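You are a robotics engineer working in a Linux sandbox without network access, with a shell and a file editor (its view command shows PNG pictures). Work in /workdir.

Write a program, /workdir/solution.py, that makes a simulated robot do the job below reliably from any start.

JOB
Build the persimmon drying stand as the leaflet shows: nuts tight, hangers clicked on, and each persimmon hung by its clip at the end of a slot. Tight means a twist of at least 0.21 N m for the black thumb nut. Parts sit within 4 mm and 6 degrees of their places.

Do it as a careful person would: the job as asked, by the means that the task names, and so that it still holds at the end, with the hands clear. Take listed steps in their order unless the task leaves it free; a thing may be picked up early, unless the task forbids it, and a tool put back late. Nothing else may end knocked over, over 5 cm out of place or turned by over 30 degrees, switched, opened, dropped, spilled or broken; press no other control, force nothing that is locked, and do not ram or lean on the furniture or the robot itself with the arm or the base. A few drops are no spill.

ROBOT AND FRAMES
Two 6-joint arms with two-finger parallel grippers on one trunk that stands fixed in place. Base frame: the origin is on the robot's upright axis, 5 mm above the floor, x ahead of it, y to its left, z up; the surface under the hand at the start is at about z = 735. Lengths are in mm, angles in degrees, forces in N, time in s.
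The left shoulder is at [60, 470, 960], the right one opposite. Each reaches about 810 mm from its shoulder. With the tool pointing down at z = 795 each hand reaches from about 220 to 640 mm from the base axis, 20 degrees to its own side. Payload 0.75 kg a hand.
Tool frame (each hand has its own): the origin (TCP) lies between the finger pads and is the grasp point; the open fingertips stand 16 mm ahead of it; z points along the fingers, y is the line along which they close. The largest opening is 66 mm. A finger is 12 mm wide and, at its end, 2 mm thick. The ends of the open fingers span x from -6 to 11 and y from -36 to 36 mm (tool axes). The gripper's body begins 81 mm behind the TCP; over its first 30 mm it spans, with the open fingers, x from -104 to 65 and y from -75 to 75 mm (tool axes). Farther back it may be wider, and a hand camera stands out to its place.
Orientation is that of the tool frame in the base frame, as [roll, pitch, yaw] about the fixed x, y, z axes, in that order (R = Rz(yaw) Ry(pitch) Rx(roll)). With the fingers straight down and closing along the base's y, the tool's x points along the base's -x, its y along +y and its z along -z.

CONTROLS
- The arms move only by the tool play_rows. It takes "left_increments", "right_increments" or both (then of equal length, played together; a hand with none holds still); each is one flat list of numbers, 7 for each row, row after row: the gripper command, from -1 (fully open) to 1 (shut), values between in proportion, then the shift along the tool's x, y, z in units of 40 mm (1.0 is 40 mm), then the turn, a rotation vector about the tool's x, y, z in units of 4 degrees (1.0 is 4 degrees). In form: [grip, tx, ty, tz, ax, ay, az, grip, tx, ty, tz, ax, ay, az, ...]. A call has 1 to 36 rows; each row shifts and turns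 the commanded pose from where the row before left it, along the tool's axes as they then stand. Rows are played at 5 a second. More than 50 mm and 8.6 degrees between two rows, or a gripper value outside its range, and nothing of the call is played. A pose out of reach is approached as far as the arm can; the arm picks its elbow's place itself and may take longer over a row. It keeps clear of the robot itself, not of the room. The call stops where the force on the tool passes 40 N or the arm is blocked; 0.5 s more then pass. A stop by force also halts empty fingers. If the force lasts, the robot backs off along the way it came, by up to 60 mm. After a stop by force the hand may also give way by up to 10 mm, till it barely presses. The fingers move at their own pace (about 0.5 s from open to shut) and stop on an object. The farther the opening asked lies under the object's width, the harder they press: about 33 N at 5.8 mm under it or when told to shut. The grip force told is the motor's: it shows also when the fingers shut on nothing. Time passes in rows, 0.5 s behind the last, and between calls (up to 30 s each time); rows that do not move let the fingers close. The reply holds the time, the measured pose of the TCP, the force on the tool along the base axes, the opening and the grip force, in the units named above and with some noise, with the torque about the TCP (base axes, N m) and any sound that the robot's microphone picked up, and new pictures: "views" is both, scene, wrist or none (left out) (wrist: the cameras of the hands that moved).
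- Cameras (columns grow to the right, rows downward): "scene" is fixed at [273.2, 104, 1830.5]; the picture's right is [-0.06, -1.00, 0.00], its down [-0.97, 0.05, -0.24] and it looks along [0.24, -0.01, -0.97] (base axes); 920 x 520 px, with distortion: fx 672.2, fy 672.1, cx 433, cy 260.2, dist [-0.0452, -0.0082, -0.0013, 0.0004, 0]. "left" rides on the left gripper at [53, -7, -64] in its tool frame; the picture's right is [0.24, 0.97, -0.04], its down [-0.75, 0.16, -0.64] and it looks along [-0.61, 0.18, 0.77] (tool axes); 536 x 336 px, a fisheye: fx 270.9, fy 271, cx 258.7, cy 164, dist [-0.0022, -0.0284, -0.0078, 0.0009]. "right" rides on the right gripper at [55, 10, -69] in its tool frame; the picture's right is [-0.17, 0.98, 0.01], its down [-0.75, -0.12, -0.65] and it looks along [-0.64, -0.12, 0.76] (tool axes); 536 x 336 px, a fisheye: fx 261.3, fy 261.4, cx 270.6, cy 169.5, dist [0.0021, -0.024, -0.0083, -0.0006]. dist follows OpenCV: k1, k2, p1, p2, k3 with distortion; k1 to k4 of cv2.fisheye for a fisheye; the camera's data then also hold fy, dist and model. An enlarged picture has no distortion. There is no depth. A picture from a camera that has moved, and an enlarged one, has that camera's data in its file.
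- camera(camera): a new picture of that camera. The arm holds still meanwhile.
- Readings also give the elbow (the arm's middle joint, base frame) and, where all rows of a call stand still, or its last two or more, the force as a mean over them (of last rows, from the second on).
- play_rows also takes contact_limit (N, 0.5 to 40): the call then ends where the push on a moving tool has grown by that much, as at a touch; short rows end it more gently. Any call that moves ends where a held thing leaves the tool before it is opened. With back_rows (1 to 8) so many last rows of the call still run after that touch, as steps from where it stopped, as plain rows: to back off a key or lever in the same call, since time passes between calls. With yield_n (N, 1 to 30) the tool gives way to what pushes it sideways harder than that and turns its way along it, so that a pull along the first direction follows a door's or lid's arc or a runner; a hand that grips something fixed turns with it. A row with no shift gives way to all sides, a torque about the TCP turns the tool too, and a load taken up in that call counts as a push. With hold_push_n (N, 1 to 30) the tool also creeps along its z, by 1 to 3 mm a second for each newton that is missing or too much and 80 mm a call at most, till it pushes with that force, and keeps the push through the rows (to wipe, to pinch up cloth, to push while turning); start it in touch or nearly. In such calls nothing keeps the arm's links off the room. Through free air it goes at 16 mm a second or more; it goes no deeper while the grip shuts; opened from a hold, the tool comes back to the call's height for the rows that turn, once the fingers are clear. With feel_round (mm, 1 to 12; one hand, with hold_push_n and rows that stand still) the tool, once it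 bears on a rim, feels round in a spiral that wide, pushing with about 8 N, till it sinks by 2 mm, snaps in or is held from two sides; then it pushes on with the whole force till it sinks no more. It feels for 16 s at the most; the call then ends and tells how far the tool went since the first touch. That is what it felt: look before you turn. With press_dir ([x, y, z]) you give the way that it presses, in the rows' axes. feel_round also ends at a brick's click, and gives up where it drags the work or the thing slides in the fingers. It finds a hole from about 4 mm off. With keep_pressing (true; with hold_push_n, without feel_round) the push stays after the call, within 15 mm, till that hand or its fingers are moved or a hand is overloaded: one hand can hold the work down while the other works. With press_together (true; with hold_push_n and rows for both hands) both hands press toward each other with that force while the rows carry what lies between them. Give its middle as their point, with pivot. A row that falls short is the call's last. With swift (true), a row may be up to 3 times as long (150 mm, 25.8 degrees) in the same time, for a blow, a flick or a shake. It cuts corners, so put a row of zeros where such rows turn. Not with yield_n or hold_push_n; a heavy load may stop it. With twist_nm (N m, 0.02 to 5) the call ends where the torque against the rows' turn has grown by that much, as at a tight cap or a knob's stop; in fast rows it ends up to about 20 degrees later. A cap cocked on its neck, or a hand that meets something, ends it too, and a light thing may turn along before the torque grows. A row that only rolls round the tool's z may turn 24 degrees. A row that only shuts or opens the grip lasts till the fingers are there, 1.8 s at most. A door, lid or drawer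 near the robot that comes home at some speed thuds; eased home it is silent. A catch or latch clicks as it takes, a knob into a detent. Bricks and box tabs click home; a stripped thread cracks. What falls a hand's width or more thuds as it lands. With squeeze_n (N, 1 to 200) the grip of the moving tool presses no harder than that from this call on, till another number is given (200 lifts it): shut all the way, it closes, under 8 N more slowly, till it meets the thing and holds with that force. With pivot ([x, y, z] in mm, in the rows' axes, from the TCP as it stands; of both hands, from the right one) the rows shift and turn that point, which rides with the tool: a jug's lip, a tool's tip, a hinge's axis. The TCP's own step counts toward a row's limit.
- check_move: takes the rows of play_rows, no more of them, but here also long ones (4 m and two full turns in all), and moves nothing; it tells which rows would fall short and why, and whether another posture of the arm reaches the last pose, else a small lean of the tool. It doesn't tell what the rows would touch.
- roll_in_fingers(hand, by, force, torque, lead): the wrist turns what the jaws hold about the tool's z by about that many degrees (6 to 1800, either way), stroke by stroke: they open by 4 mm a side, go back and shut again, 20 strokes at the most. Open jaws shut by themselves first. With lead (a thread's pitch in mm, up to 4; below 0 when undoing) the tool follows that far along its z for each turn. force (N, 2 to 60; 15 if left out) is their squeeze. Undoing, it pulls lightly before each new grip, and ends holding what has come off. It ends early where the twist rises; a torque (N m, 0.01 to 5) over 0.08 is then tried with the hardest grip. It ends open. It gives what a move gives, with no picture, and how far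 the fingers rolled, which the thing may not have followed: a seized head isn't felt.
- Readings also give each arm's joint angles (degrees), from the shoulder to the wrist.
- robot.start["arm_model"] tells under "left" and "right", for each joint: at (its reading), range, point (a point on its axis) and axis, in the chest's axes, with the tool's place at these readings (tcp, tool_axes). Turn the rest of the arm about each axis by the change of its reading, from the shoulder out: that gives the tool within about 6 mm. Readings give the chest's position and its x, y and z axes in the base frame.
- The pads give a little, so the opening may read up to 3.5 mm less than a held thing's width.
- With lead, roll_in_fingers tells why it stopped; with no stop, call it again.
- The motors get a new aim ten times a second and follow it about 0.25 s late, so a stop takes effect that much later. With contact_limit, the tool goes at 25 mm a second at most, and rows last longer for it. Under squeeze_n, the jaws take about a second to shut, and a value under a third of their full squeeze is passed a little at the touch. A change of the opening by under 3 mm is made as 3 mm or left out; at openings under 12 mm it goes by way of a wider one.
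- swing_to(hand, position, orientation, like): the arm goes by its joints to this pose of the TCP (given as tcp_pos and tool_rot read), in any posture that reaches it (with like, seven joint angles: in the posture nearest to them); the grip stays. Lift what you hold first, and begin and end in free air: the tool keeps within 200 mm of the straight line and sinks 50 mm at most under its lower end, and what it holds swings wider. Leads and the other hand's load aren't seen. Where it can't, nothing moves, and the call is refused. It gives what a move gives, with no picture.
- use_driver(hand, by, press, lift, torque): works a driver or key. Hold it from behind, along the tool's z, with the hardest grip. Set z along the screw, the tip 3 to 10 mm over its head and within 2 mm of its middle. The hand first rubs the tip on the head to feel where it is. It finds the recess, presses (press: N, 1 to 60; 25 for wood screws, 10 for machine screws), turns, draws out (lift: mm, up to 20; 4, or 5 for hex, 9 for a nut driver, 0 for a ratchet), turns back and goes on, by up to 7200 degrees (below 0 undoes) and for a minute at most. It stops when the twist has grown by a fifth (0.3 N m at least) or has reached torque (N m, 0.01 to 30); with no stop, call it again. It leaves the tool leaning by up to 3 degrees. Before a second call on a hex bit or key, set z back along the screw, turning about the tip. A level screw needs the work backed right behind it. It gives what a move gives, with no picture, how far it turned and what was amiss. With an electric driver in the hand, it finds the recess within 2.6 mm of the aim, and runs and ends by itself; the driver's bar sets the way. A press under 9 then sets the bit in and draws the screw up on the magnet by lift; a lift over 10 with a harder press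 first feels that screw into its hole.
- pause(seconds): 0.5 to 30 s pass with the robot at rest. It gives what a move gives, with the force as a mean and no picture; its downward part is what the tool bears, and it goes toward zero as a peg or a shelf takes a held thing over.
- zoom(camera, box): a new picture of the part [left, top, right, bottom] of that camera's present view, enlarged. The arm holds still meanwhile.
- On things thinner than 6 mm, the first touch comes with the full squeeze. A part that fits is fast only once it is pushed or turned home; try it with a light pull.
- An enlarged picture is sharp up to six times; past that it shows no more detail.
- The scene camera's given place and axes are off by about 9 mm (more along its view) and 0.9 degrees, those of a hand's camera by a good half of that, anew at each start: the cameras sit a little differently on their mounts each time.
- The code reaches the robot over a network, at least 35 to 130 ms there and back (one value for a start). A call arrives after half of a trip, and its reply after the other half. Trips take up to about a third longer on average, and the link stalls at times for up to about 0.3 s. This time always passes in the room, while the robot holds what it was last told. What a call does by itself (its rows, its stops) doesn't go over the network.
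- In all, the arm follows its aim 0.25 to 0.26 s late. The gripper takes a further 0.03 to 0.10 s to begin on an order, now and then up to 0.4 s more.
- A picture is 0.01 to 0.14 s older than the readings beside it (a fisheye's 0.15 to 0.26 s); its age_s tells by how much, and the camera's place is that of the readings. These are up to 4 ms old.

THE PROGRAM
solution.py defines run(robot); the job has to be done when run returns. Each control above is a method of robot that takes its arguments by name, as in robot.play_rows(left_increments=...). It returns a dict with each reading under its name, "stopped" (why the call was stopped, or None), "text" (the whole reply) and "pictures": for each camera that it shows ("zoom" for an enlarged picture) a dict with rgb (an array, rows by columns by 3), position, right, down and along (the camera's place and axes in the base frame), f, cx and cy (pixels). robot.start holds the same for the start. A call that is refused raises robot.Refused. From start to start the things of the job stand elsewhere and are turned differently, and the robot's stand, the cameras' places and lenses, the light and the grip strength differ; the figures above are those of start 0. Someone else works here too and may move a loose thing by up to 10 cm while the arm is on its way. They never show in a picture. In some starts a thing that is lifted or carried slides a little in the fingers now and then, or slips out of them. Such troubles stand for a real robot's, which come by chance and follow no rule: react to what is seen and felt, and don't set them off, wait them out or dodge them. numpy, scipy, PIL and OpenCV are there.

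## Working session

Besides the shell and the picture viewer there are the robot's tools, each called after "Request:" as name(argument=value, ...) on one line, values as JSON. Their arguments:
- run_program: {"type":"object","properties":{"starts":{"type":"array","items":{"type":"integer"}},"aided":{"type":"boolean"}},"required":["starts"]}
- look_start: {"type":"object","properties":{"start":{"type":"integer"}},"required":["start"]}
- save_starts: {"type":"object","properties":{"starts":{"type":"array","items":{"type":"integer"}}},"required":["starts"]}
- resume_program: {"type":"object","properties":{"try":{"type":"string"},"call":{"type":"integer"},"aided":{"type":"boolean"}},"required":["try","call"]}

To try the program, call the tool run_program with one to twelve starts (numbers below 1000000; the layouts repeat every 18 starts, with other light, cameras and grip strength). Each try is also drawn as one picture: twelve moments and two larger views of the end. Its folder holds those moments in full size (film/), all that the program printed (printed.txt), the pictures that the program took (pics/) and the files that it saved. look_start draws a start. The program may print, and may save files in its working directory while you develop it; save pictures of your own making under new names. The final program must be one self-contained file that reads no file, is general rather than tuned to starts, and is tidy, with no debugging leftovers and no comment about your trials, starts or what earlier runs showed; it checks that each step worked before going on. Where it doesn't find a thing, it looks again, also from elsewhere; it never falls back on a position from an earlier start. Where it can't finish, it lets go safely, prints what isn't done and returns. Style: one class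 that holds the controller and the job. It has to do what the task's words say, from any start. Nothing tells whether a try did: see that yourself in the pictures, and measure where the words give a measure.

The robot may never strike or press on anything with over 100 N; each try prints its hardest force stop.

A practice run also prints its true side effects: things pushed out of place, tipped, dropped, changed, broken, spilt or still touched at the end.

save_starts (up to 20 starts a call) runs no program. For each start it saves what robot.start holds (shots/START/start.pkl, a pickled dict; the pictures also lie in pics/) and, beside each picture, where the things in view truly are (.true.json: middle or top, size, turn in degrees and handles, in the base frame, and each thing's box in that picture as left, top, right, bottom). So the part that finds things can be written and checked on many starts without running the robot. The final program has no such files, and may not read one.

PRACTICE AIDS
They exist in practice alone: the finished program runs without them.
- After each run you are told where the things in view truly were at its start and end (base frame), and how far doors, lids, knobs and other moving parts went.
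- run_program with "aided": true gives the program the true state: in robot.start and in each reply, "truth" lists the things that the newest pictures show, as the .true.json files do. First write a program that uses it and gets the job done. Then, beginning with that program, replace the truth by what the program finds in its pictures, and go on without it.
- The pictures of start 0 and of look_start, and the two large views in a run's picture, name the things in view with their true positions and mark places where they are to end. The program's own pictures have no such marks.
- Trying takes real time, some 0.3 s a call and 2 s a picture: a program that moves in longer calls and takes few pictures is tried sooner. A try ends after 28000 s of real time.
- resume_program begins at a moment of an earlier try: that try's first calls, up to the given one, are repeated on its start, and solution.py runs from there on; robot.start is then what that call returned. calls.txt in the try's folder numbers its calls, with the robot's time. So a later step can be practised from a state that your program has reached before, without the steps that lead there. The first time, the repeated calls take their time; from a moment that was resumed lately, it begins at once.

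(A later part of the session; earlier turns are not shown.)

```bash
cd /workdir && cat src/30_vision.py src/40_state.py
```

```text
# ------------------------------------------------------------------------------------------------- pictures

def camera_pose(picture):
    u, _, vt = np.linalg.svd(np.column_stack([picture['right'], picture['down'], picture['along']]))
    return pose(picture['position'], u @ vt)


def project(lens, points):
    """Pixels of points that are given in the camera's frame."""
    x, y, z = np.moveaxis(np.asarray(points, float), -1, 0)
    if lens.get('model') == 'fisheye':
        r = np.maximum(np.hypot(x, y), 1e-9)
        t = np.minimum(np.arctan2(r, z), 1.45)
        k = t * np.polyval([*lens['dist'][::-1], 1], t * t) / r
    else:
        k = 1 / np.maximum(z, 1.0)
        if lens.get('model') == 'radial':
            r2 = np.minimum((x * x + y * y) * k * k, 1.5)
            k = k * (1 + lens['dist'][0] * r2 + lens['dist'][1] * r2 * r2)
    return np.stack([lens['cx'] + lens['f'] * k * x, lens['cy'] + lens.get('fy', lens['f']) * k * y], -1)


def in_view(lens, points, border=3):
    pixels, size = project(lens, points), np.array(lens['rgb'].shape[1::-1])
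    return (points[..., 2] > 15) & (pixels > border).all(-1) & (pixels < size - 1 - border).all(-1)


def colours_at(picture, pixels, blur):
    """The picture's colours at an array of rows of pixels, blurred over about that many pixels."""
    level = 2**int(np.clip(np.round(np.log2(blur)), 0, 3))
    blurred, stride = picture.setdefault('blurred', {}), max(level // 2, 1)
    if level not in blurred:
        blurred[level] = cv2.GaussianBlur(picture['rgb'], (0, 0), 0.7 * level)[::stride, ::stride].copy()
    where = (pixels / stride).astype(np.float32)
    return cv2.remap(blurred[level], where, None, cv2.INTER_LINEAR, borderMode=cv2.BORDER_REPLICATE).astype(np.float32)


def likeness(picture, colours, material):
    """How much colours look like a material."""
    r, g, b = np.moveaxis(colours, -1, 0)
    total, top = r + g + b + 12, np.maximum(np.maximum(r, g), b)
    light = top / picture['light']
    if material in (PALE, BROWN, ORANGE):
        return ramp((r - b) / total + 0.05 * (material == PALE), 0.04, 0.11) * ramp((r - g) / total, -0.055, -0.015)
    if material == GREEN:
        return ramp((g - r) / total, 0.06, 0.14) * ramp((g - b) / total, 0.05, 0.13)
    if material == BLACK:
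        glossy = ramp(np.abs(r - g) / total, 0.05, 0.03) * ramp(np.abs(b - g) / total, 0.05, 0.03) * ramp(light, 1.1, 0.9)
        return np.maximum(ramp(light, 0.62, 0.38) * ramp(np.abs(g - r) / total, 0.3, 0.15), 0.8 * glossy)
    if material in (HOLE, FINGER):
        return ramp(light, 1.1, 0.5)
    if material == WHITE:
        return ramp(np.minimum(np.minimum(r, g), b) / (top + 1), 0.55, 0.75) * ramp(light, 0.2, 0.6)
    return np.ones_like(r)


def fitness(picture, before, after, sides):
    """How well the colours on the two sides of edges (a row for each edge) go with the materials expected there."""
    out = np.ones(before.shape[:-1])
    for pair in np.unique(sides, axis=0):
        rows = (sides == pair).all(1)
        for colours, own, opposite in ((before[rows], *pair), (after[rows], *pair[::-1])):
            if own != AIR:
                out[rows] *= 0.1 + 0.9 * likeness(picture, colours, own)
            elif opposite not in (STEEL, WHITE):
                out[rows] *= 1 - 0.55 * likeness(picture, colours, opposite)
    return out


def contrast(before, after):
    step = ((after - before)**2).sum(-1) / ((before + after).sum(-1) * 2 / 3 + 16)
    return step / (step + 0.36)


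def outline(picture, solids, T, scenery=None, spacing=3.0, most=300):
    """Marks on a body's visible edges: the point, its pixel, the way across the edge and the materials on both sides."""
    eye, ends = np.linalg.inv(T)[:3, 3], []
    for s in solids:
        pairs = s['corners'][s['edges']]
        front = np.einsum('efk,ek->ef', s['normals'], eye - pairs[:, 0]) > 0
        sharp = (s['normals'][:, 0] * s['normals'][:, 1]).sum(1) < 0.6
        ends.append(pairs[(front[:, 0] != front[:, 1]) | (front.all(1) & sharp)])
    ends = np.concatenate(ends)
    seen = project(picture, carry(T, ends))
    count = np.clip(np.linalg.norm(seen[:, 1] - seen[:, 0], axis=1) / spacing, 1, 150).astype(int)
    edge = np.repeat(np.arange(len(ends)), count)
    way = ends[edge, 1] - ends[edge, 0]
    points = ends[edge, 0] + np.concatenate([(np.arange(n) + 0.5) / n for n in count])[:, None] * way
    keep = some_of(np.flatnonzero(in_view(picture, carry(T, points))), 3 * most)
    there, ahead = carry(T, points[keep]), carry(T, points[keep] + 0.1 * unit(way[keep]))
    pixels = project(picture, there)
    across = unit(project(picture, ahead) - pixels)[:, ::-1] * [1, -1]
    beside = np.concatenate([pixels - 0.1 * across, pixels + 0.1 * across]) - [picture['cx'], picture['cy']]
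    hits = cast(scenery or [(solids, T)], unit(np.column_stack([beside, np.full(len(beside), picture['f'])])))
    reach, normal, material = (a.reshape(2, len(there), *a.shape[1:]) for a in hits)
    if solids[0]['material'] == FINGER:
        material[material < FINGER] = AIR
    elif solids[0]['material'] != BLACK:
        material[(material == HIDDEN) & (reach > reach.min(0) + 3)] = AIR
    visible = (np.abs(reach.min(0) - np.linalg.norm(there, axis=1)) < 1) & (material != HIDDEN).all(0)
    visible &= ~((material == FINGER).any(0) & (material == BLACK).any(0))
    differs = (material[0] != material[1]) | (np.abs(reach[0] - reach[1]) > 2) | ((normal[0] * normal[1]).sum(1) < 0.8)
    keep = some_of(np.flatnonzero(visible & differs), most)
    return dict(points=there[keep], pixels=pixels[keep], across=across[keep], sides=material[:, keep].T)


def some_of(items, most):
    return items[np.linspace(0, len(items) - 1, min(most, len(items))).astype(int)]


def edges_near(picture, marks, span):
    """For each mark the five likeliest edges within a span of pixels across it: their offsets and strengths."""
    coarse = max(1.0, span / 14)
    offsets = coarse * np.arange(-span / coarse - 3.5, span / coarse + 3.6, 0.5)
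    at = marks['pixels'][:, None] + offsets[:, None] * marks['across'][:, None]
    along = coarse * marks['across'][:, None, ::-1] * [1, -1]
    line = sum(colours_at(picture, at + k * along, coarse) for k in (-1.2, 0, 1.2)) / 3
    step = np.linalg.norm(line[:, 8:-4] - line[:, 4:-8], axis=2)
    left, middle, right = step[:, :-2], step[:, 1:-1], step[:, 2:]
    peak = (middle >= left) & (middle > right)
    where = offsets[7:-7] + peak * coarse * 0.25 * (left - right) / np.minimum(left - 2 * middle + right, -1e-6)
    strength = peak * contrast(line[:, 5:-9], line[:, 9:-5])
    strength *= fitness(picture, line[:, 2:-12], line[:, 12:-2], marks['sides'])
    best = np.argsort(-strength, axis=1)[:, :5]
    return np.take_along_axis(where, best, 1), np.take_along_axis(strength, best, 1)


def match_edges(slopes, where, strength, weight, wide, narrow, starts):
    """Finds the state, with a unit normal prior, that moves the marks onto edges.

    The tolerance of each mark shrinks from wide to narrow. Gives the best state that any of the starts leads to,
    its information matrix and how well each mark is met.
    """
    states, trust = starts, weight * np.minimum(1, 2 * strength.max(1))
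    for t in np.linspace(0, 1.2, 11):
        sigma = wide * (narrow / wide)**min(t, 1)
        share = strength * np.exp(-0.5 * ((where - (states @ slopes.T)[..., None]) / sigma[:, None])**2)
        total = share.sum(2)
        pull = slopes.T * (trust * total / (total + 0.15) / sigma**2)[:, None]
        information = pull @ slopes + np.eye(slopes.shape[1])
        states = np.linalg.solve(information, pull @ ((share * where).sum(2) / (total + 1e-9))[..., None])[..., 0]
    met = (strength * np.exp(-0.5 * ((where - (states @ slopes.T)[..., None]) / (1.7 * narrow[:, None]))**2)).max(2)
    best = np.argmax(met @ weight / weight.sum() - 0.004 * (states**2).sum(1))
    return states[best], information[best], met[best]


# -------------------------------------------------------------------------------------------------- the job

COUNT = {'sole': 1, 'beam': 1, 'persimmon': 6, 'post': 2, 'block': 1, 'hanger': 3, 'nut': 2}
# The turn about its upright axis after which a part looks the same.
PERIOD = {'sole': 180, 'beam': 180, 'persimmon': 15, 'post': 90, 'block': 180, 'hanger': 180, 'nut': 36}
# How far a part that has fallen may have rolled about its x axis.
ROLLS = {'beam': (90, 180), 'persimmon': (30, 68, 90, 115), 'post': (90,), 'hanger': (90, 180), 'nut': (90, 180)}
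STEPS = [('sole',), ('post', -1), ('post', 1), ('beam',), ('nut', -1), ('twist', -1), ('nut', 1), ('twist', 1),
         *(('hanger', notch) for notch in (-1, 0, 1)), *(('persimmon', notch, end) for end in (1, -1) for notch in (-1, 0, 1))]
TABLE_HEIGHT = 738.0
WORK_AREA = np.array([[195.0, -570.0], [830.0, 570.0]])
SCENE_DOUBT = [10, 10, 12, 0.9, 0.9, 0.9]
ON_TABLE = np.array([1, 1, 0.02, 0.01, 0.01, 1])
IN_HAND = np.array([0.7, 0.2, 0.7, 0.5, 1.2, 0.5])
SLIP = np.array([4, 0.3, 4, 1.5, 10, 1.5])
JOLT = np.array([7, 7, 0.1, 0.05, 0.05, 4])
HOME = np.array([350.0, 0.0])
BEAM_SLIDE = 0.11  # the share of the sole's way by which the beam that rides on it stays behind
MAKESHIFT = 5.0  # the cost of a grip that only serves to bring a part nearer
# Where parts may be pinched: the point, the line along which the fingers close, the width, and a cost.
GRIPS = {
    'post': [((0, 0, z), axis, 26, cost) for z, cost in ((55, 0), (72, 0.2), (88, 0.5)) for axis in (X, Y)],
    'beam': [((0, 0, 11), Y, 28, 0)],
    'nut': [((0, 0, z), turn(a * UP) @ X, 28.5, cost) for z, cost in ((8.5, 0), (11.5, 1)) for a in range(0, 180, 36)],
    'hanger': [((0, 0, 26.5), X, 26, 0), ((0, 0, 26.5), Y, 16, 0), ((0, 0, 7), X, 36, MAKESHIFT)]
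    + [((x, 0, 15), Y, 28, MAKESHIFT) for x in (-52, -32, 32, 52)],
    'persimmon': [((0, 0, 73), turn(a * UP) @ X, 15, 0) for a in range(0, 180, 15)],
}
# The points of each part that have to meet what bears it.
KEYS = {'post': [(0, 0, -TENON)], 'beam': [(-SPAN, 0, 0), (SPAN, 0, 0)], 'nut': [(0, 0, 0)],
        'hanger': [(0, -14, 0), (0, 14, 0)], 'persimmon': [(0, 0, HEAD_LOW - 6)]}
PAD = np.array([3.0, 0.0, 12.0])  # the point of the tool with which the fingers pinch
FRUIT_SQUEEZE = 7.0
STROKE, LEAD = 324.0, 1.3  # the wrist's turn from grip to grip, and a nut's way for each full turn
TIGHT = 0.37  # N m as read, with the wrist's friction and a margin in it
GAPE = 16.0  # how much wider than a part the fingers open
BACK_OFF = pose(-50 * UP)
LIFT = 38 * UP
# Views from above all things for the left hand, mirrored for the right: x, y, height, heading, lean, bank.
SURVEY = [(400, 170, 240, -35, 25, 0), (430, 340, 250, -10, 0, 0), (350, 330, 250, 0, 35, 0),
          (370, 20, 230, 0, 15, -28), (400, 200, 240, 55, 0, 0), (440, 260, 230, -30, -25, 0),
          (520, 250, 240, -85, 10, 20), (500, 330, 240, -150, -5, 0)]


def kind_of(name):
    return name.split()[0]


def twins(kind):
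    """The turns after which a part looks the same."""
    return np.array([flat_pose(0, 0, 0, yaw) for yaw in range(0, 360, PERIOD[kind])])


@lru_cache
def grips(kind, scale, down):
    """Ways to hold a part for which this direction is down: poses of the tool in its frame, widths and costs."""
    out = []
    for (point, axis, width, cost), sign, lean in product(GRIPS[kind], (-1, 1), range(-70, 71, 5)):
        across = sign * axis
        if abs(across @ down) < 0.35:
            along = turn(lean * across) @ unit(down - (across @ down) * across)
            R = np.column_stack([np.cross(across, along), across, along])
            tool = pose(scale * np.array(point) - R @ (PAD * UP if kind == 'nut' else PAD), R)
            if distance([(SHAPES[kind], pose(rotation=scale * np.eye(3)))], carry(tool, hull_of(scale * width + 4)), 1) > 0:
                out.append((tool, scale * width, cost + (lean / 55)**2))
    return out


class StandBuilder:
    """Controller and job. A step that does not work out raises RuntimeError, and is tried again from a fresh look."""

    def __init__(self, robot):
        self.robot, self.reply = robot, robot.start
        self.lenses = robot.start['pictures']
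        self.random = np.random.default_rng(0)
        self.joints = {hand: backward(hand, read_pose(robot.start, hand)) for hand in SIDE}
        self.aim = dict(self.joints)
        self.slack = {hand: SLACK.copy() for hand in SIDE}
        self.sense = {hand: np.zeros(6, int) for hand in SIDE}  # 1 for the joints that last turned forward
        self.jaws = {hand: -1.0 for hand in SIDE}
        self.bias = {hand: np.zeros(6) for hand in SIDE}
        self.last_view = {hand: forward(hand, self.joints[hand]) for hand in SIDE}
        self.scale = 1.0
        self.way_out = {hand: 60 * UP for hand in SIDE}
        self.fitted = {}  # the steps that are done, each with its part
        self.last_seen = {}
        self.fumbles = 0  # how often things have gone wrong since the last grasp
        self.clicked = False
        self.parts = [kind if n == 1 else f'{kind} {i + 1}' for kind, n in COUNT.items() for i in range(n)]
        frames = ['table', 'scene camera', *self.parts]
        frames += [hand + piece for hand in SIDE for piece in ('', ' shoulder', ' camera', ' joints')]
        self.slot = {name: slice(6 * i + 1, 6 * i + 7) for i, name in enumerate(frames)}
        self.covariance = 1e-6 * np.eye(6 * len(frames) + 1)
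        self.corrections = np.zeros(len(self.covariance))
        self.parent, self.local = {}, {}
        self.put('table', None, flat_pose(0, 0, TABLE_HEIGHT))
        self.put('scene camera', None, camera_pose(self.lenses['scene']))
        for hand in SIDE:
            self.put(hand + ' shoulder', None, pose(SHOULDER[hand]))
            self.put(hand + ' camera', hand, inverse(read_pose(robot.start, hand)) @ camera_pose(self.lenses[hand]))
        self.doubt_everything()

    # ---- what is known: a tree of frames, each with six entries in the filter's state; entry 0 is the kit's scale

    def put(self, name, parent, local, spread=0.0):
        """Sets a frame anew, at a pose in its parent."""
        self.parent[name], self.local[name] = parent, local
        self.covariance[self.slot[name]] = self.covariance[:, self.slot[name]] = 0
        self.doubt(name, np.maximum(spread, 1e-3))

    def doubt(self, name, spread):
        """A frame may have shifted and turned by about that much, in its parent's axes; a held part turns at the pads."""
        T = self.local.get(name, np.eye(4))
        effect = np.kron(np.eye(2), T[:3, :3].T)
        if name in self.parts and self.parent[name] in SIDE:
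            effect[:3, 3:] = RAD * np.cross(carry(inverse(T), PAD), T[:3, :3]).T
        self.covariance[self.slot[name], self.slot[name]] += effect @ np.diag(np.ones(6) * spread)**2 @ effect.T

    def doubt_everything(self):
        """Keeps all estimates, but trusts them no more than at the outset; the parts may be off all together."""
        self.covariance = 1e-6 * np.eye(len(self.covariance))
        self.covariance[0, 0] = 0.05**2
        self.doubt('table', [0, 0, 8, 0.05, 0.05, 0])
        self.doubt('scene camera', SCENE_DOUBT)
        for hand in SIDE:
            self.put(hand, hand + ' shoulder', np.eye(4))
            self.doubt(hand + ' shoulder', [5, 4, 3, 0.5, 0.5, 0])
            self.doubt(hand + ' joints', [0.9, 0.6, 0.8, 2.5, 2.5, 3])
            self.doubt(hand + ' camera', [5, 5, 5, 0.5, 0.5, 0.5])
        together = np.zeros((len(self.covariance), 2))
        for name in self.known():
            self.doubt(name, 9 * ON_TABLE + (kind_of(name) == 'post'))
            together[self.slot[name]][:3] = 30 * self.local[name][:2, :3].T
        self.covariance += together @ together.T

    def forget(self, name):
        self.last_seen[name] = self.where(name)
        del self.parent[name]

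    def known(self, kind=None):
        return [name for name in self.parts if self.root(name) in self.parent and kind in (None, kind_of(name))]

    def root(self, name):
        """The part that lies on the table or in a hand and bears this one."""
        return self.root(self.parent[name]) if self.parent.get(name) in self.parts else name

    def remember(self):
        return dict(self.parent), dict(self.local), dict(self.bias), self.scale, self.corrections, self.covariance.copy()

    def recall(self, memory):
        self.parent, self.local, self.bias = (dict(table) for table in memory[:3])
        self.scale, self.corrections, self.covariance = memory[3], memory[4], memory[5].copy()

    def correct(self, change):
        self.scale += change[0]
        self.corrections = self.corrections + change
        for name in self.local:
            step = change[self.slot[name]]
            self.local[name] = self.local[name] @ pose(step[:3], turn(step[3:]))
        for hand in SIDE:
            self.bias[hand] = self.bias[hand] + change[self.slot[hand + ' joints']]

    def drift(self, joints):
        """What the joints' biases don't explain of a hand's place changes as the hand moves."""
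        for hand in SIDE:
            now = forward(hand, joints[hand])
            shift, angle = gap(now, self.last_view[hand])
            kept = np.exp(-shift / 200 - angle / 60)
            self.last_view[hand], self.local[hand] = now, blend(np.eye(4), self.local[hand], kept)
            self.covariance[self.slot[hand]] *= kept
            self.covariance[:, self.slot[hand]] *= kept
            self.doubt(hand, np.sqrt(1 - kept**2) * np.repeat([0.6, 0.15], 3) + np.repeat([0.06, 0.04], 3))

    def where(self, name, joints=None):
        if name in SIDE:
            return self.mounting(name) @ forward(name, (joints or self.joints)[name] + self.bias[name]) @ self.local[name]
        return self.where(self.parent[name], joints) @ self.local[name] if self.parent[name] else self.local[name]

    def mounting(self, hand):
        return self.local[hand + ' shoulder'] @ pose(-SHOULDER[hand])

    def angles(self, hand, T):
        """The joint readings at which a hand truly has this pose."""
        return backward(hand, inverse(self.mounting(hand)) @ T @ inverse(self.local[hand])) - self.bias[hand]

    def twists(self, name, joints):
        """How a frame moves for each entry of the state: shift at the base's origin, and turn in radians."""
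        out = self.twists(self.parent[name], joints) if self.parent[name] else np.zeros((6, len(self.covariance)))
        if name in SIDE:
            _, points, axes = chain(name, joints[name] + self.bias[name])
            out[:, self.slot[name + ' joints']] = RAD * np.vstack([np.cross(points, axes).T, axes.T])
        T = self.where(name, joints)
        R = T[:3, :3]
        out[:, self.slot[name]] = np.block([[R, RAD * np.cross(T[:3, 3], R.T).T], [0 * R, RAD * R]])
        return out

    def sized(self, T):
        return pose(T[:3, 3], self.scale * T[:3, :3])

    def point(self, name, nominal):
        """Where points of a part's nominal shape are."""
        return carry(self.sized(self.where(name)), nominal)

    def bodies(self, names, moment=None):
        """The solids of parts and hands with their placements, now or at the moment of a picture."""
        out = []
        for name in names:
            T = self.where(name, moment and moment['joints'])
            if name in SIDE:
                opening = moment['openings'][name] if moment else self.opening(name)
                out += [(FINGERS[s], T @ pose(s * opening / 2 * Y)) for s in FINGERS]
            else:
                out.append((SHAPES[kind_of(name)], self.sized(T)))
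        return out

    def scenery(self, picture):
        """All that may hide something in a picture, in its camera's frame."""
        joints, bodies = picture['joints'], [*self.bodies([*self.known(), *SIDE], picture), PLINTH]
        for hand in SIDE:
            bodies.append((PALM if picture['camera'] == hand + ' camera' else PALM + BRACKET, self.where(hand, joints)))
            points = carry(self.mounting(hand), chain(hand, joints[hand] + self.bias[hand])[1])
            for a, b in zip(points[1:3], points[2:4]):
                across = 85 * unit(np.cross(b - a, UP))
                bodies.append((LIMB, pose(a, np.column_stack([across, np.cross(unit(b - a), across), b - a]))))
        view = self.view(picture)
        return [(solids, view @ T) for solids, T in bodies]
```

```bash
cd /workdir && cat src/50_seeing.py
```

```text
    # ---- seeing

    def snap(self, camera, points, margin=10.0):
        """An enlarged picture of these points, in a list that is empty if they are out of view."""
        lens = self.lenses[camera]
        size = np.array(lens['rgb'].shape[1::-1])
        points = carry(inverse(self.where(camera + ' camera')), np.atleast_2d(points))
        points = points[in_view(lens, points) & (unit(points)[:, 2] > 0.7)]
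        if not len(points):
            return []
        pixels = project(lens, points)
        border = np.clip(margin * lens['f'] / np.linalg.norm(points, axis=1, keepdims=True), 12, 45)
        low, high = (pixels - border).min(0), (pixels + border).max(0)
        grow = np.maximum(size[1] / 5 - (high - low), 0) / 2
        corners = [int(v) for v in (*np.maximum(low - grow, 0), *np.minimum(high + grow, size - 1))]
        picture = dict(self.robot.zoom(camera=camera, box=corners)['pictures']['zoom'])
        picture.update(camera=camera + ' camera', joints=dict(self.joints),
                       openings={hand: self.opening(hand) for hand in SIDE},
                       light=max(np.percentile(picture['rgb'][::4, ::4].max(-1), 80), 90))
        self.drift(self.joints)
        return [picture]

    def measure(self, names, picture, root, within, shrink):
        """Yields the marks of each body: how the whitened state moves them, the edges near them and their weights."""
        joints, scenery = picture['joints'], self.scenery(picture)
        camera, sway = self.where(picture['camera'], joints), self.twists(picture['camera'], joints)
        for name in names:
            for solids, T in self.bodies([name], picture):
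                marks = outline(picture, solids, inverse(camera) @ T, scenery, most=100 + 200 // len(names))
                points, count = marks['points'], len(marks['points'])
                if count < 12:
                    continue
                depth, density = points[:, 2:], picture['f'] / points[:, 2]
                slope = np.column_stack([marks['across'], -(marks['across'] * points[:, :2] / depth).sum(1)])
                slope, points = density[:, None] * slope @ camera[:3, :3].T, carry(camera, points)
                slopes = np.hstack([slope, np.cross(points, slope)]) @ (self.twists(name, joints) - sway)
                slopes[:, 0] = (slope * (points - T[:3, 3])).sum(1) / self.scale * (name not in SIDE)
                slopes = slopes @ root
                faceted = (marks['sides'] == ORANGE).any(1) & (marks['sides'] != WHITE).all(1)
                noise = np.maximum(0.7, (0.2 if name in SIDE else 0.35 + 0.45 * faceted) * density)
                span = np.percentile(np.minimum(3 * np.linalg.norm(slopes, axis=1), within * density), 80)
                span = max(min(span, 130) * shrink, 4 * np.median(noise))
                where, strength = edges_near(picture, marks, span)
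                yield dict(slopes=slopes, where=where, strength=strength, weight=np.full(count, min(0.3, 25 / count)),
                           wide=np.maximum(span / 3, noise), narrow=np.maximum(span / 12 * (shrink > 0), noise),
                           border=marks['sides'][:, 0] != marks['sides'][:, 1])

    def fit(self, names, pictures, within=80.0, least=0.5, head_start=0.0):
        """Fits the edges of parts or fingers to pictures, and updates the filter if they fit. Gives how well, or 0."""
        memory = self.remember()
        root = np.linalg.cholesky(self.covariance + 1e-10 * np.eye(len(self.covariance)))
        moved = head_start / np.diag(root)
        for shrink in (1, 0.35, 0.12, 0) if within > 5 else (1, 0.4, 0):
            found = [m for picture in pictures for m in self.measure(names, picture, root, within, shrink)]
            if not found:
                self.recall(memory)
                return 0
            m = {key: np.concatenate([one[key] for one in found]) for key in found[0]}
            effect = m['slopes'] * (np.sqrt(m['weight']) / m['narrow'])[:, None]
            sizes, axes = np.linalg.eigh(effect.T @ effect)
            axes = axes[:, sizes >= min(0.003, sizes[-1])]
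            starts = self.random.normal(size=(30 if shrink == 1 and within > 5 else 1, axes.shape[1]))
            starts[0] = moved @ axes
            state, information, met = match_edges(m['slopes'] @ axes, m['where'] + (m['slopes'] @ moved)[:, None],
                                                  m['strength'], m['weight'], m['wide'], m['narrow'], starts)
            self.correct(root @ (axes @ state - moved))
            moved = axes @ state
        weight = m['weight'] * np.where(m['border'], 1, 0.2)
        quality = met @ weight / (weight.sum() + 0.5)
        if quality < least or moved @ moved > 30 + len(state):
            self.recall(memory)
            return 0
        gained = root @ axes
        self.covariance -= gained @ (np.eye(len(state)) - np.linalg.inv(information)) @ gained.T
        self.covariance = (self.covariance + self.covariance.T) / 2
        return quality

    def follow(self, name, pictures):
        """Fits a part that most likely is where it was, but may have slid. Gives how well, or 0."""
        memory, root = self.remember(), self.root(name)
        still = self.fit([name], pictures, least=0.45)
        if still > 0.86:
            return still
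        kept = self.remember()
        self.recall(memory)
        self.doubt(root, SLIP if self.parent[root] in SIDE else JOLT)
        moved = self.fit([name], pictures, least=max(still + 0.06, 0.6))
        if not moved:
            self.recall(kept)
        return moved or still

    def view(self, picture):
        """From the base frame to that of a picture's camera."""
        return inverse(self.where(picture['camera'], picture['joints']))

    def in_sight(self, name, picture):
        """Whether most of a part would show in a picture."""
        T = self.view(picture) @ self.sized(self.where(name))
        points = carry(T, some_of(SKINS[kind_of(name)], 80))
        own, first = (cast(bodies, unit(points))[0] for bodies in ([(SHAPES[kind_of(name)], T)], self.scenery(picture)))
        return np.mean(in_view(picture, points) & (first > np.minimum(own, np.linalg.norm(points, axis=1)) - 3)) > 0.6

    def coloured(self, kind, pictures, points):
        """Which points have a kind's colour in the pictures, and for each picture which of the points it shows."""
        views = [(picture, carry(self.view(picture), points)) for picture in pictures]
        shown = np.array([in_view(*view) for view in views])
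        like = np.array([likeness(picture, colours_at(picture, project(picture, there)[None], 2)[0], SHAPES[kind][0]['material'])
                         for picture, there in views])
        likely = (shown * like).sum(0) > 0.25 * shown.sum(0)
        for row, (picture, there) in zip(shown, views):
            row &= likely
            row[row] = cast(self.scenery(picture), unit(there[row]))[0] > np.linalg.norm(there[row], axis=1)
        return (shown * like).sum(0) > 0.6 * shown.sum(0), shown

    def candidates(self, kind, pictures, area, attitudes):
        """Poses within an area of the table at which a kind's outline shows in the pictures, the likeliest first."""
        solids, extent = SHAPES[kind], np.ptp(SKINS[kind], axis=0)
        views, found = [self.view(picture) for picture in pictures], []
        for attitude in attitudes:
            reach = max(3.0, 0.04 * (np.abs(attitude[:2, :3]) @ extent).max())
            base = self.sized(self.where('table') @ attitude)
            grid = np.array(list(product(*(np.arange(a, b, 1.7 * reach) for a, b in area.T), [0.0])))
            core = carry(base, solids[0]['middle'])
            if attitude is not attitudes[0] and carry(attitude, self.scale * SKINS[kind])[:, 2].min() > 10:
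                on_sole = np.abs(carry(inverse(self.where('sole')), grid + core)) < self.scale * SKINS['sole'].max(0)
                grid = grid[on_sole[:, :2].all(1)]
            if not len(grid):
                continue
            coloured, shown = self.coloured(kind, pictures, grid + core)
            grid, shown = grid[coloured], shown[:, coloured]
            tiles, period = np.floor(grid / (20 * reach)), PERIOD[kind] if tilt_of(attitude) < 1 else 360
            for tile in np.unique(tiles, axis=0):
                spots, shows = grid[(tiles == tile).all(1)], shown[:, (tiles == tile).all(1)]
                middle = spots.mean(0)
                worth = [row.mean()**2 * picture['f'] / np.linalg.norm(carry(view, middle + core))
                         for row, picture, view in zip(shows, pictures, views)]
                for yaw in range(0, period, 9 if extent.max() > 100 else 18):
                    turned = flat_pose(0, 0, 0, yaw) @ base
                    score, count = np.zeros(len(spots)), 20
                    for i in np.argsort(worth)[-min(4, np.count_nonzero(worth)):]:
                        picture, view = pictures[i], views[i]
                        marks = outline(picture, solids, view @ shifted(turned, middle), most=70)
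                        border = (marks['sides'] == AIR).any(1)
                        if border.sum() < 8:
                            continue
                        there = marks['points'][border, None] + (spots - middle) @ view[:3, :3].T
                        step = reach * picture['f'] / there[..., 2].mean()
                        pixels, across = project(picture, there), step * marks['across'][border, None]
                        before, after = (colours_at(picture, pixels + s * across, step / 2) for s in (-1, 1))
                        seen = in_view(picture, there) & shows[i]
                        score += (seen * contrast(before, after)**3 * fitness(picture, before, after, marks['sides'][border])).sum(0)
                        count += seen.sum(0)
                    score /= count
                    found += [(score[i], flat_pose(*spots[i], yaw) @ attitude) for i in np.argsort(-score)[:8]]
        found.sort(key=lambda item: -item[0])
        chosen = []
        for score, T in found:
            if score > 0.25 and len(chosen) < 30 * len(attitudes) and all(
                    gap(T, other)[0] > 12 or abs(tilt_of(T) - tilt_of(other)) > 1 for other in chosen):
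                chosen.append(T)
        return [T for T in chosen if self.is_vacant(kind, self.where('table') @ T)]

    def resting(self, kind, roll, height=0.0):
        """The pose of a part that lies at a height over the origin, rolled about its x axis."""
        R = turn(roll * X)
        middle, low = R @ SHAPES[kind][0]['middle'], (SKINS[kind] @ R[2]).min()
        return pose(self.scale * np.array([*-middle[:2], height - low]), R)

    def search(self, names, pictures, area=WORK_AREA, guesses=(), fallen=False):
        """Looks in the pictures for parts of one kind, laid out or fallen on the table or the sole. Tells if all were found."""
        kind, names = kind_of(names[0]), list(names)
        attitudes = [flat_pose(0, 0, self.scale * SOLE_TOP * (kind == 'post'))]
        spreads = [(ON_TABLE * max(4.0, 0.03 * np.ptp(SKINS[kind][:, 0])), 0)]
        if fallen and kind in ROLLS:
            heights = (0, SOLE_TOP)[:1 + len(self.known('sole'))]
            attitudes += [self.resting(kind, *how) for how in product((0, *ROLLS[kind]), heights)][1:]
            spreads.append((np.array([5, 5, 6, 9, 9, 6]), 0.05))
        guesses, rated = [inverse(self.where('table')) @ T for T in guesses if self.is_vacant(kind, T)], []
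        for T in guesses + self.candidates(kind, pictures, area, attitudes)[:3 + 2 * len(names) + len(attitudes)]:
            for spread, handicap in spreads:
                memory = self.remember()
                self.put(names[0], 'table', T, spread)
                rated.append((self.fit(names[:1], pictures) - handicap, self.local[names[0]], spread))
                self.recall(memory)
        for quality, T, spread in sorted(rated, key=lambda item: -item[0]):
            place = self.where('table') @ T
            borne = self.room(self.obstacles(), carry(self.sized(place), SKINS[kind])) < 7
            if names and quality > 0.5 + 0.05 * fallen and borne and self.is_vacant(kind, place):
                self.put(names[0], 'table', T, spread)
                if self.fit(names[:1], pictures):
                    names.pop(0)
                else:
                    del self.parent[names[0]]
        return not names

    def is_vacant(self, kind, T):
        others = [name for name in self.known() if {kind, kind_of(name)} != {'post', 'block'}]
        core = SHAPES[kind][0]['middle']
        return distance(self.bodies(others), carry(self.sized(T), core + 0.7 * (SKINS[kind] - core))) > 0

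    def overview(self):
        """Pictures of the whole work area by the scene camera."""
        xs, ys = np.linspace(*WORK_AREA[:, 0], 3), np.linspace(*WORK_AREA[:, 1], 4)
        areas = [WORK_AREA] + [np.array([xs[i:i + 2], ys[j:j + 2]]).T for i, j in product(range(2), range(3))]
        return [picture for area in areas
                for picture in self.snap('scene', list(product(*np.linspace(*area, 9).T, [TABLE_HEIGHT])), 50)]

    def survey(self):
        """Finds all parts, and calibrates cameras and arms on them."""
        for hand in SIDE:
            self.anchor(hand)
            self.swing(hand, [self.parking(hand)])
        overview, pictures = self.overview(), []
        self.put('scene camera', None, self.local['scene camera'], [1, 1, 1, 0.1, 0.1, 0.1])
        self.put('table', None, self.local['table'])
        self.search_missing(overview)
        self.doubt_everything()
        for hand, side in SIDE.items():
            for i, (x, y, height, heading, lean, bank) in enumerate(SURVEY):
                view = pose((x, side * y, TABLE_HEIGHT + height), tool_axes(side * heading, lean, side * bank))
                self.swing(hand, [backward(hand, view)])
                if i < 2:
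                    pictures += self.snap(hand, carry(self.where(hand), [(0, -33, 8), (0, 33, 8)]), 20)
                    self.fit([hand], pictures[-1:])
                pictures += self.snap(hand, list(product(*np.linspace(*WORK_AREA, 20).T, [TABLE_HEIGHT])))
                self.fit(self.known(), pictures[-1:])
            self.swing(hand, [self.parking(hand)])
        self.fit(self.known(), overview[:1], least=0.3)
        self.sort_out(overview + pictures)

    def search_missing(self, pictures):
        for kind in COUNT:
            missing = [name for name in self.parts if kind_of(name) == kind and name not in self.parent]
            seats = [self.seat(block, x, 0, SOLE_TOP) for block in self.known('block') for x in (-32, 32) if kind == 'post']
            if missing:
                self.search(missing, pictures, guesses=seats)

    def sort_out(self, pictures):
        """Fits everything afresh to all pictures at once, and replaces the finds that they don't bear out."""
        self.doubt_everything()
        head_start = self.corrections.copy()
        for name in [*self.parts, *SIDE]:
            head_start[self.slot[name]] = 0
        self.fit([*self.known(), *SIDE], pictures, within=5, head_start=head_start)
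        self.covariance *= 4
        for name in self.known():
            memory = self.remember()
            confirmed = self.fit([name], pictures, within=3)
            self.recall(memory)
            if not confirmed:
                self.forget(name)
        self.search_missing(pictures)


    def refresh(self):
        """Sees whether all loose things still are where they were, and finds again those that are not."""
        hands = [hand for hand in SIDE if not self.load(hand)]
        for hand in hands:
            self.park(hand)
        pictures = self.overview()
        for name in self.parts:
            loose = name in self.known() and self.parent[name] not in SIDE and (name == 'sole' or name not in self.fitted.values())
            if loose and self.in_sight(name, pictures[0]) and not self.follow(name, pictures):
                self.forget(name)
            if name not in self.parent:
                self.find(name, pictures, hands)

    def find(self, name, overview, hands):
        """Looks for a lost part from close by, first under where it was last, and then all over the table."""
        last = self.last_seen.get(name, flat_pose(*HOME, TABLE_HEIGHT))
        guesses = [shifted(last, -fall * UP) for fall in range(0, 60, 12) if last[2, 3] - fall > TABLE_HEIGHT + 10]
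        sweep = sorted(product((290, 480, 650), range(-440, 441, 220)), key=lambda xy: np.linalg.norm(xy - last[:2, 3]))
        for spot in np.array([last[:2, 3], *sweep]):
            area, pictures = np.clip([spot - 125, spot + 125], *WORK_AREA), []
            points = np.array(list(product(*np.linspace(*area, 5).T, [TABLE_HEIGHT + 30])))
            for hand in sorted(hands, key=lambda hand: -SIDE[hand] * spot[1]):
                if self.watch(hand, points, 60.0, slant=30.0):
                    pictures += self.snap(hand, np.vstack([points, carry(last, SKINS[kind_of(name)])]), 40)
            pictures += [picture for picture in overview if in_view(picture, carry(self.view(picture), points)).mean() > 0.3]
            if self.search([name], pictures, area, guesses, fallen=True):
                self.face(name, yaw_of(last))
                return
            guesses = []
```

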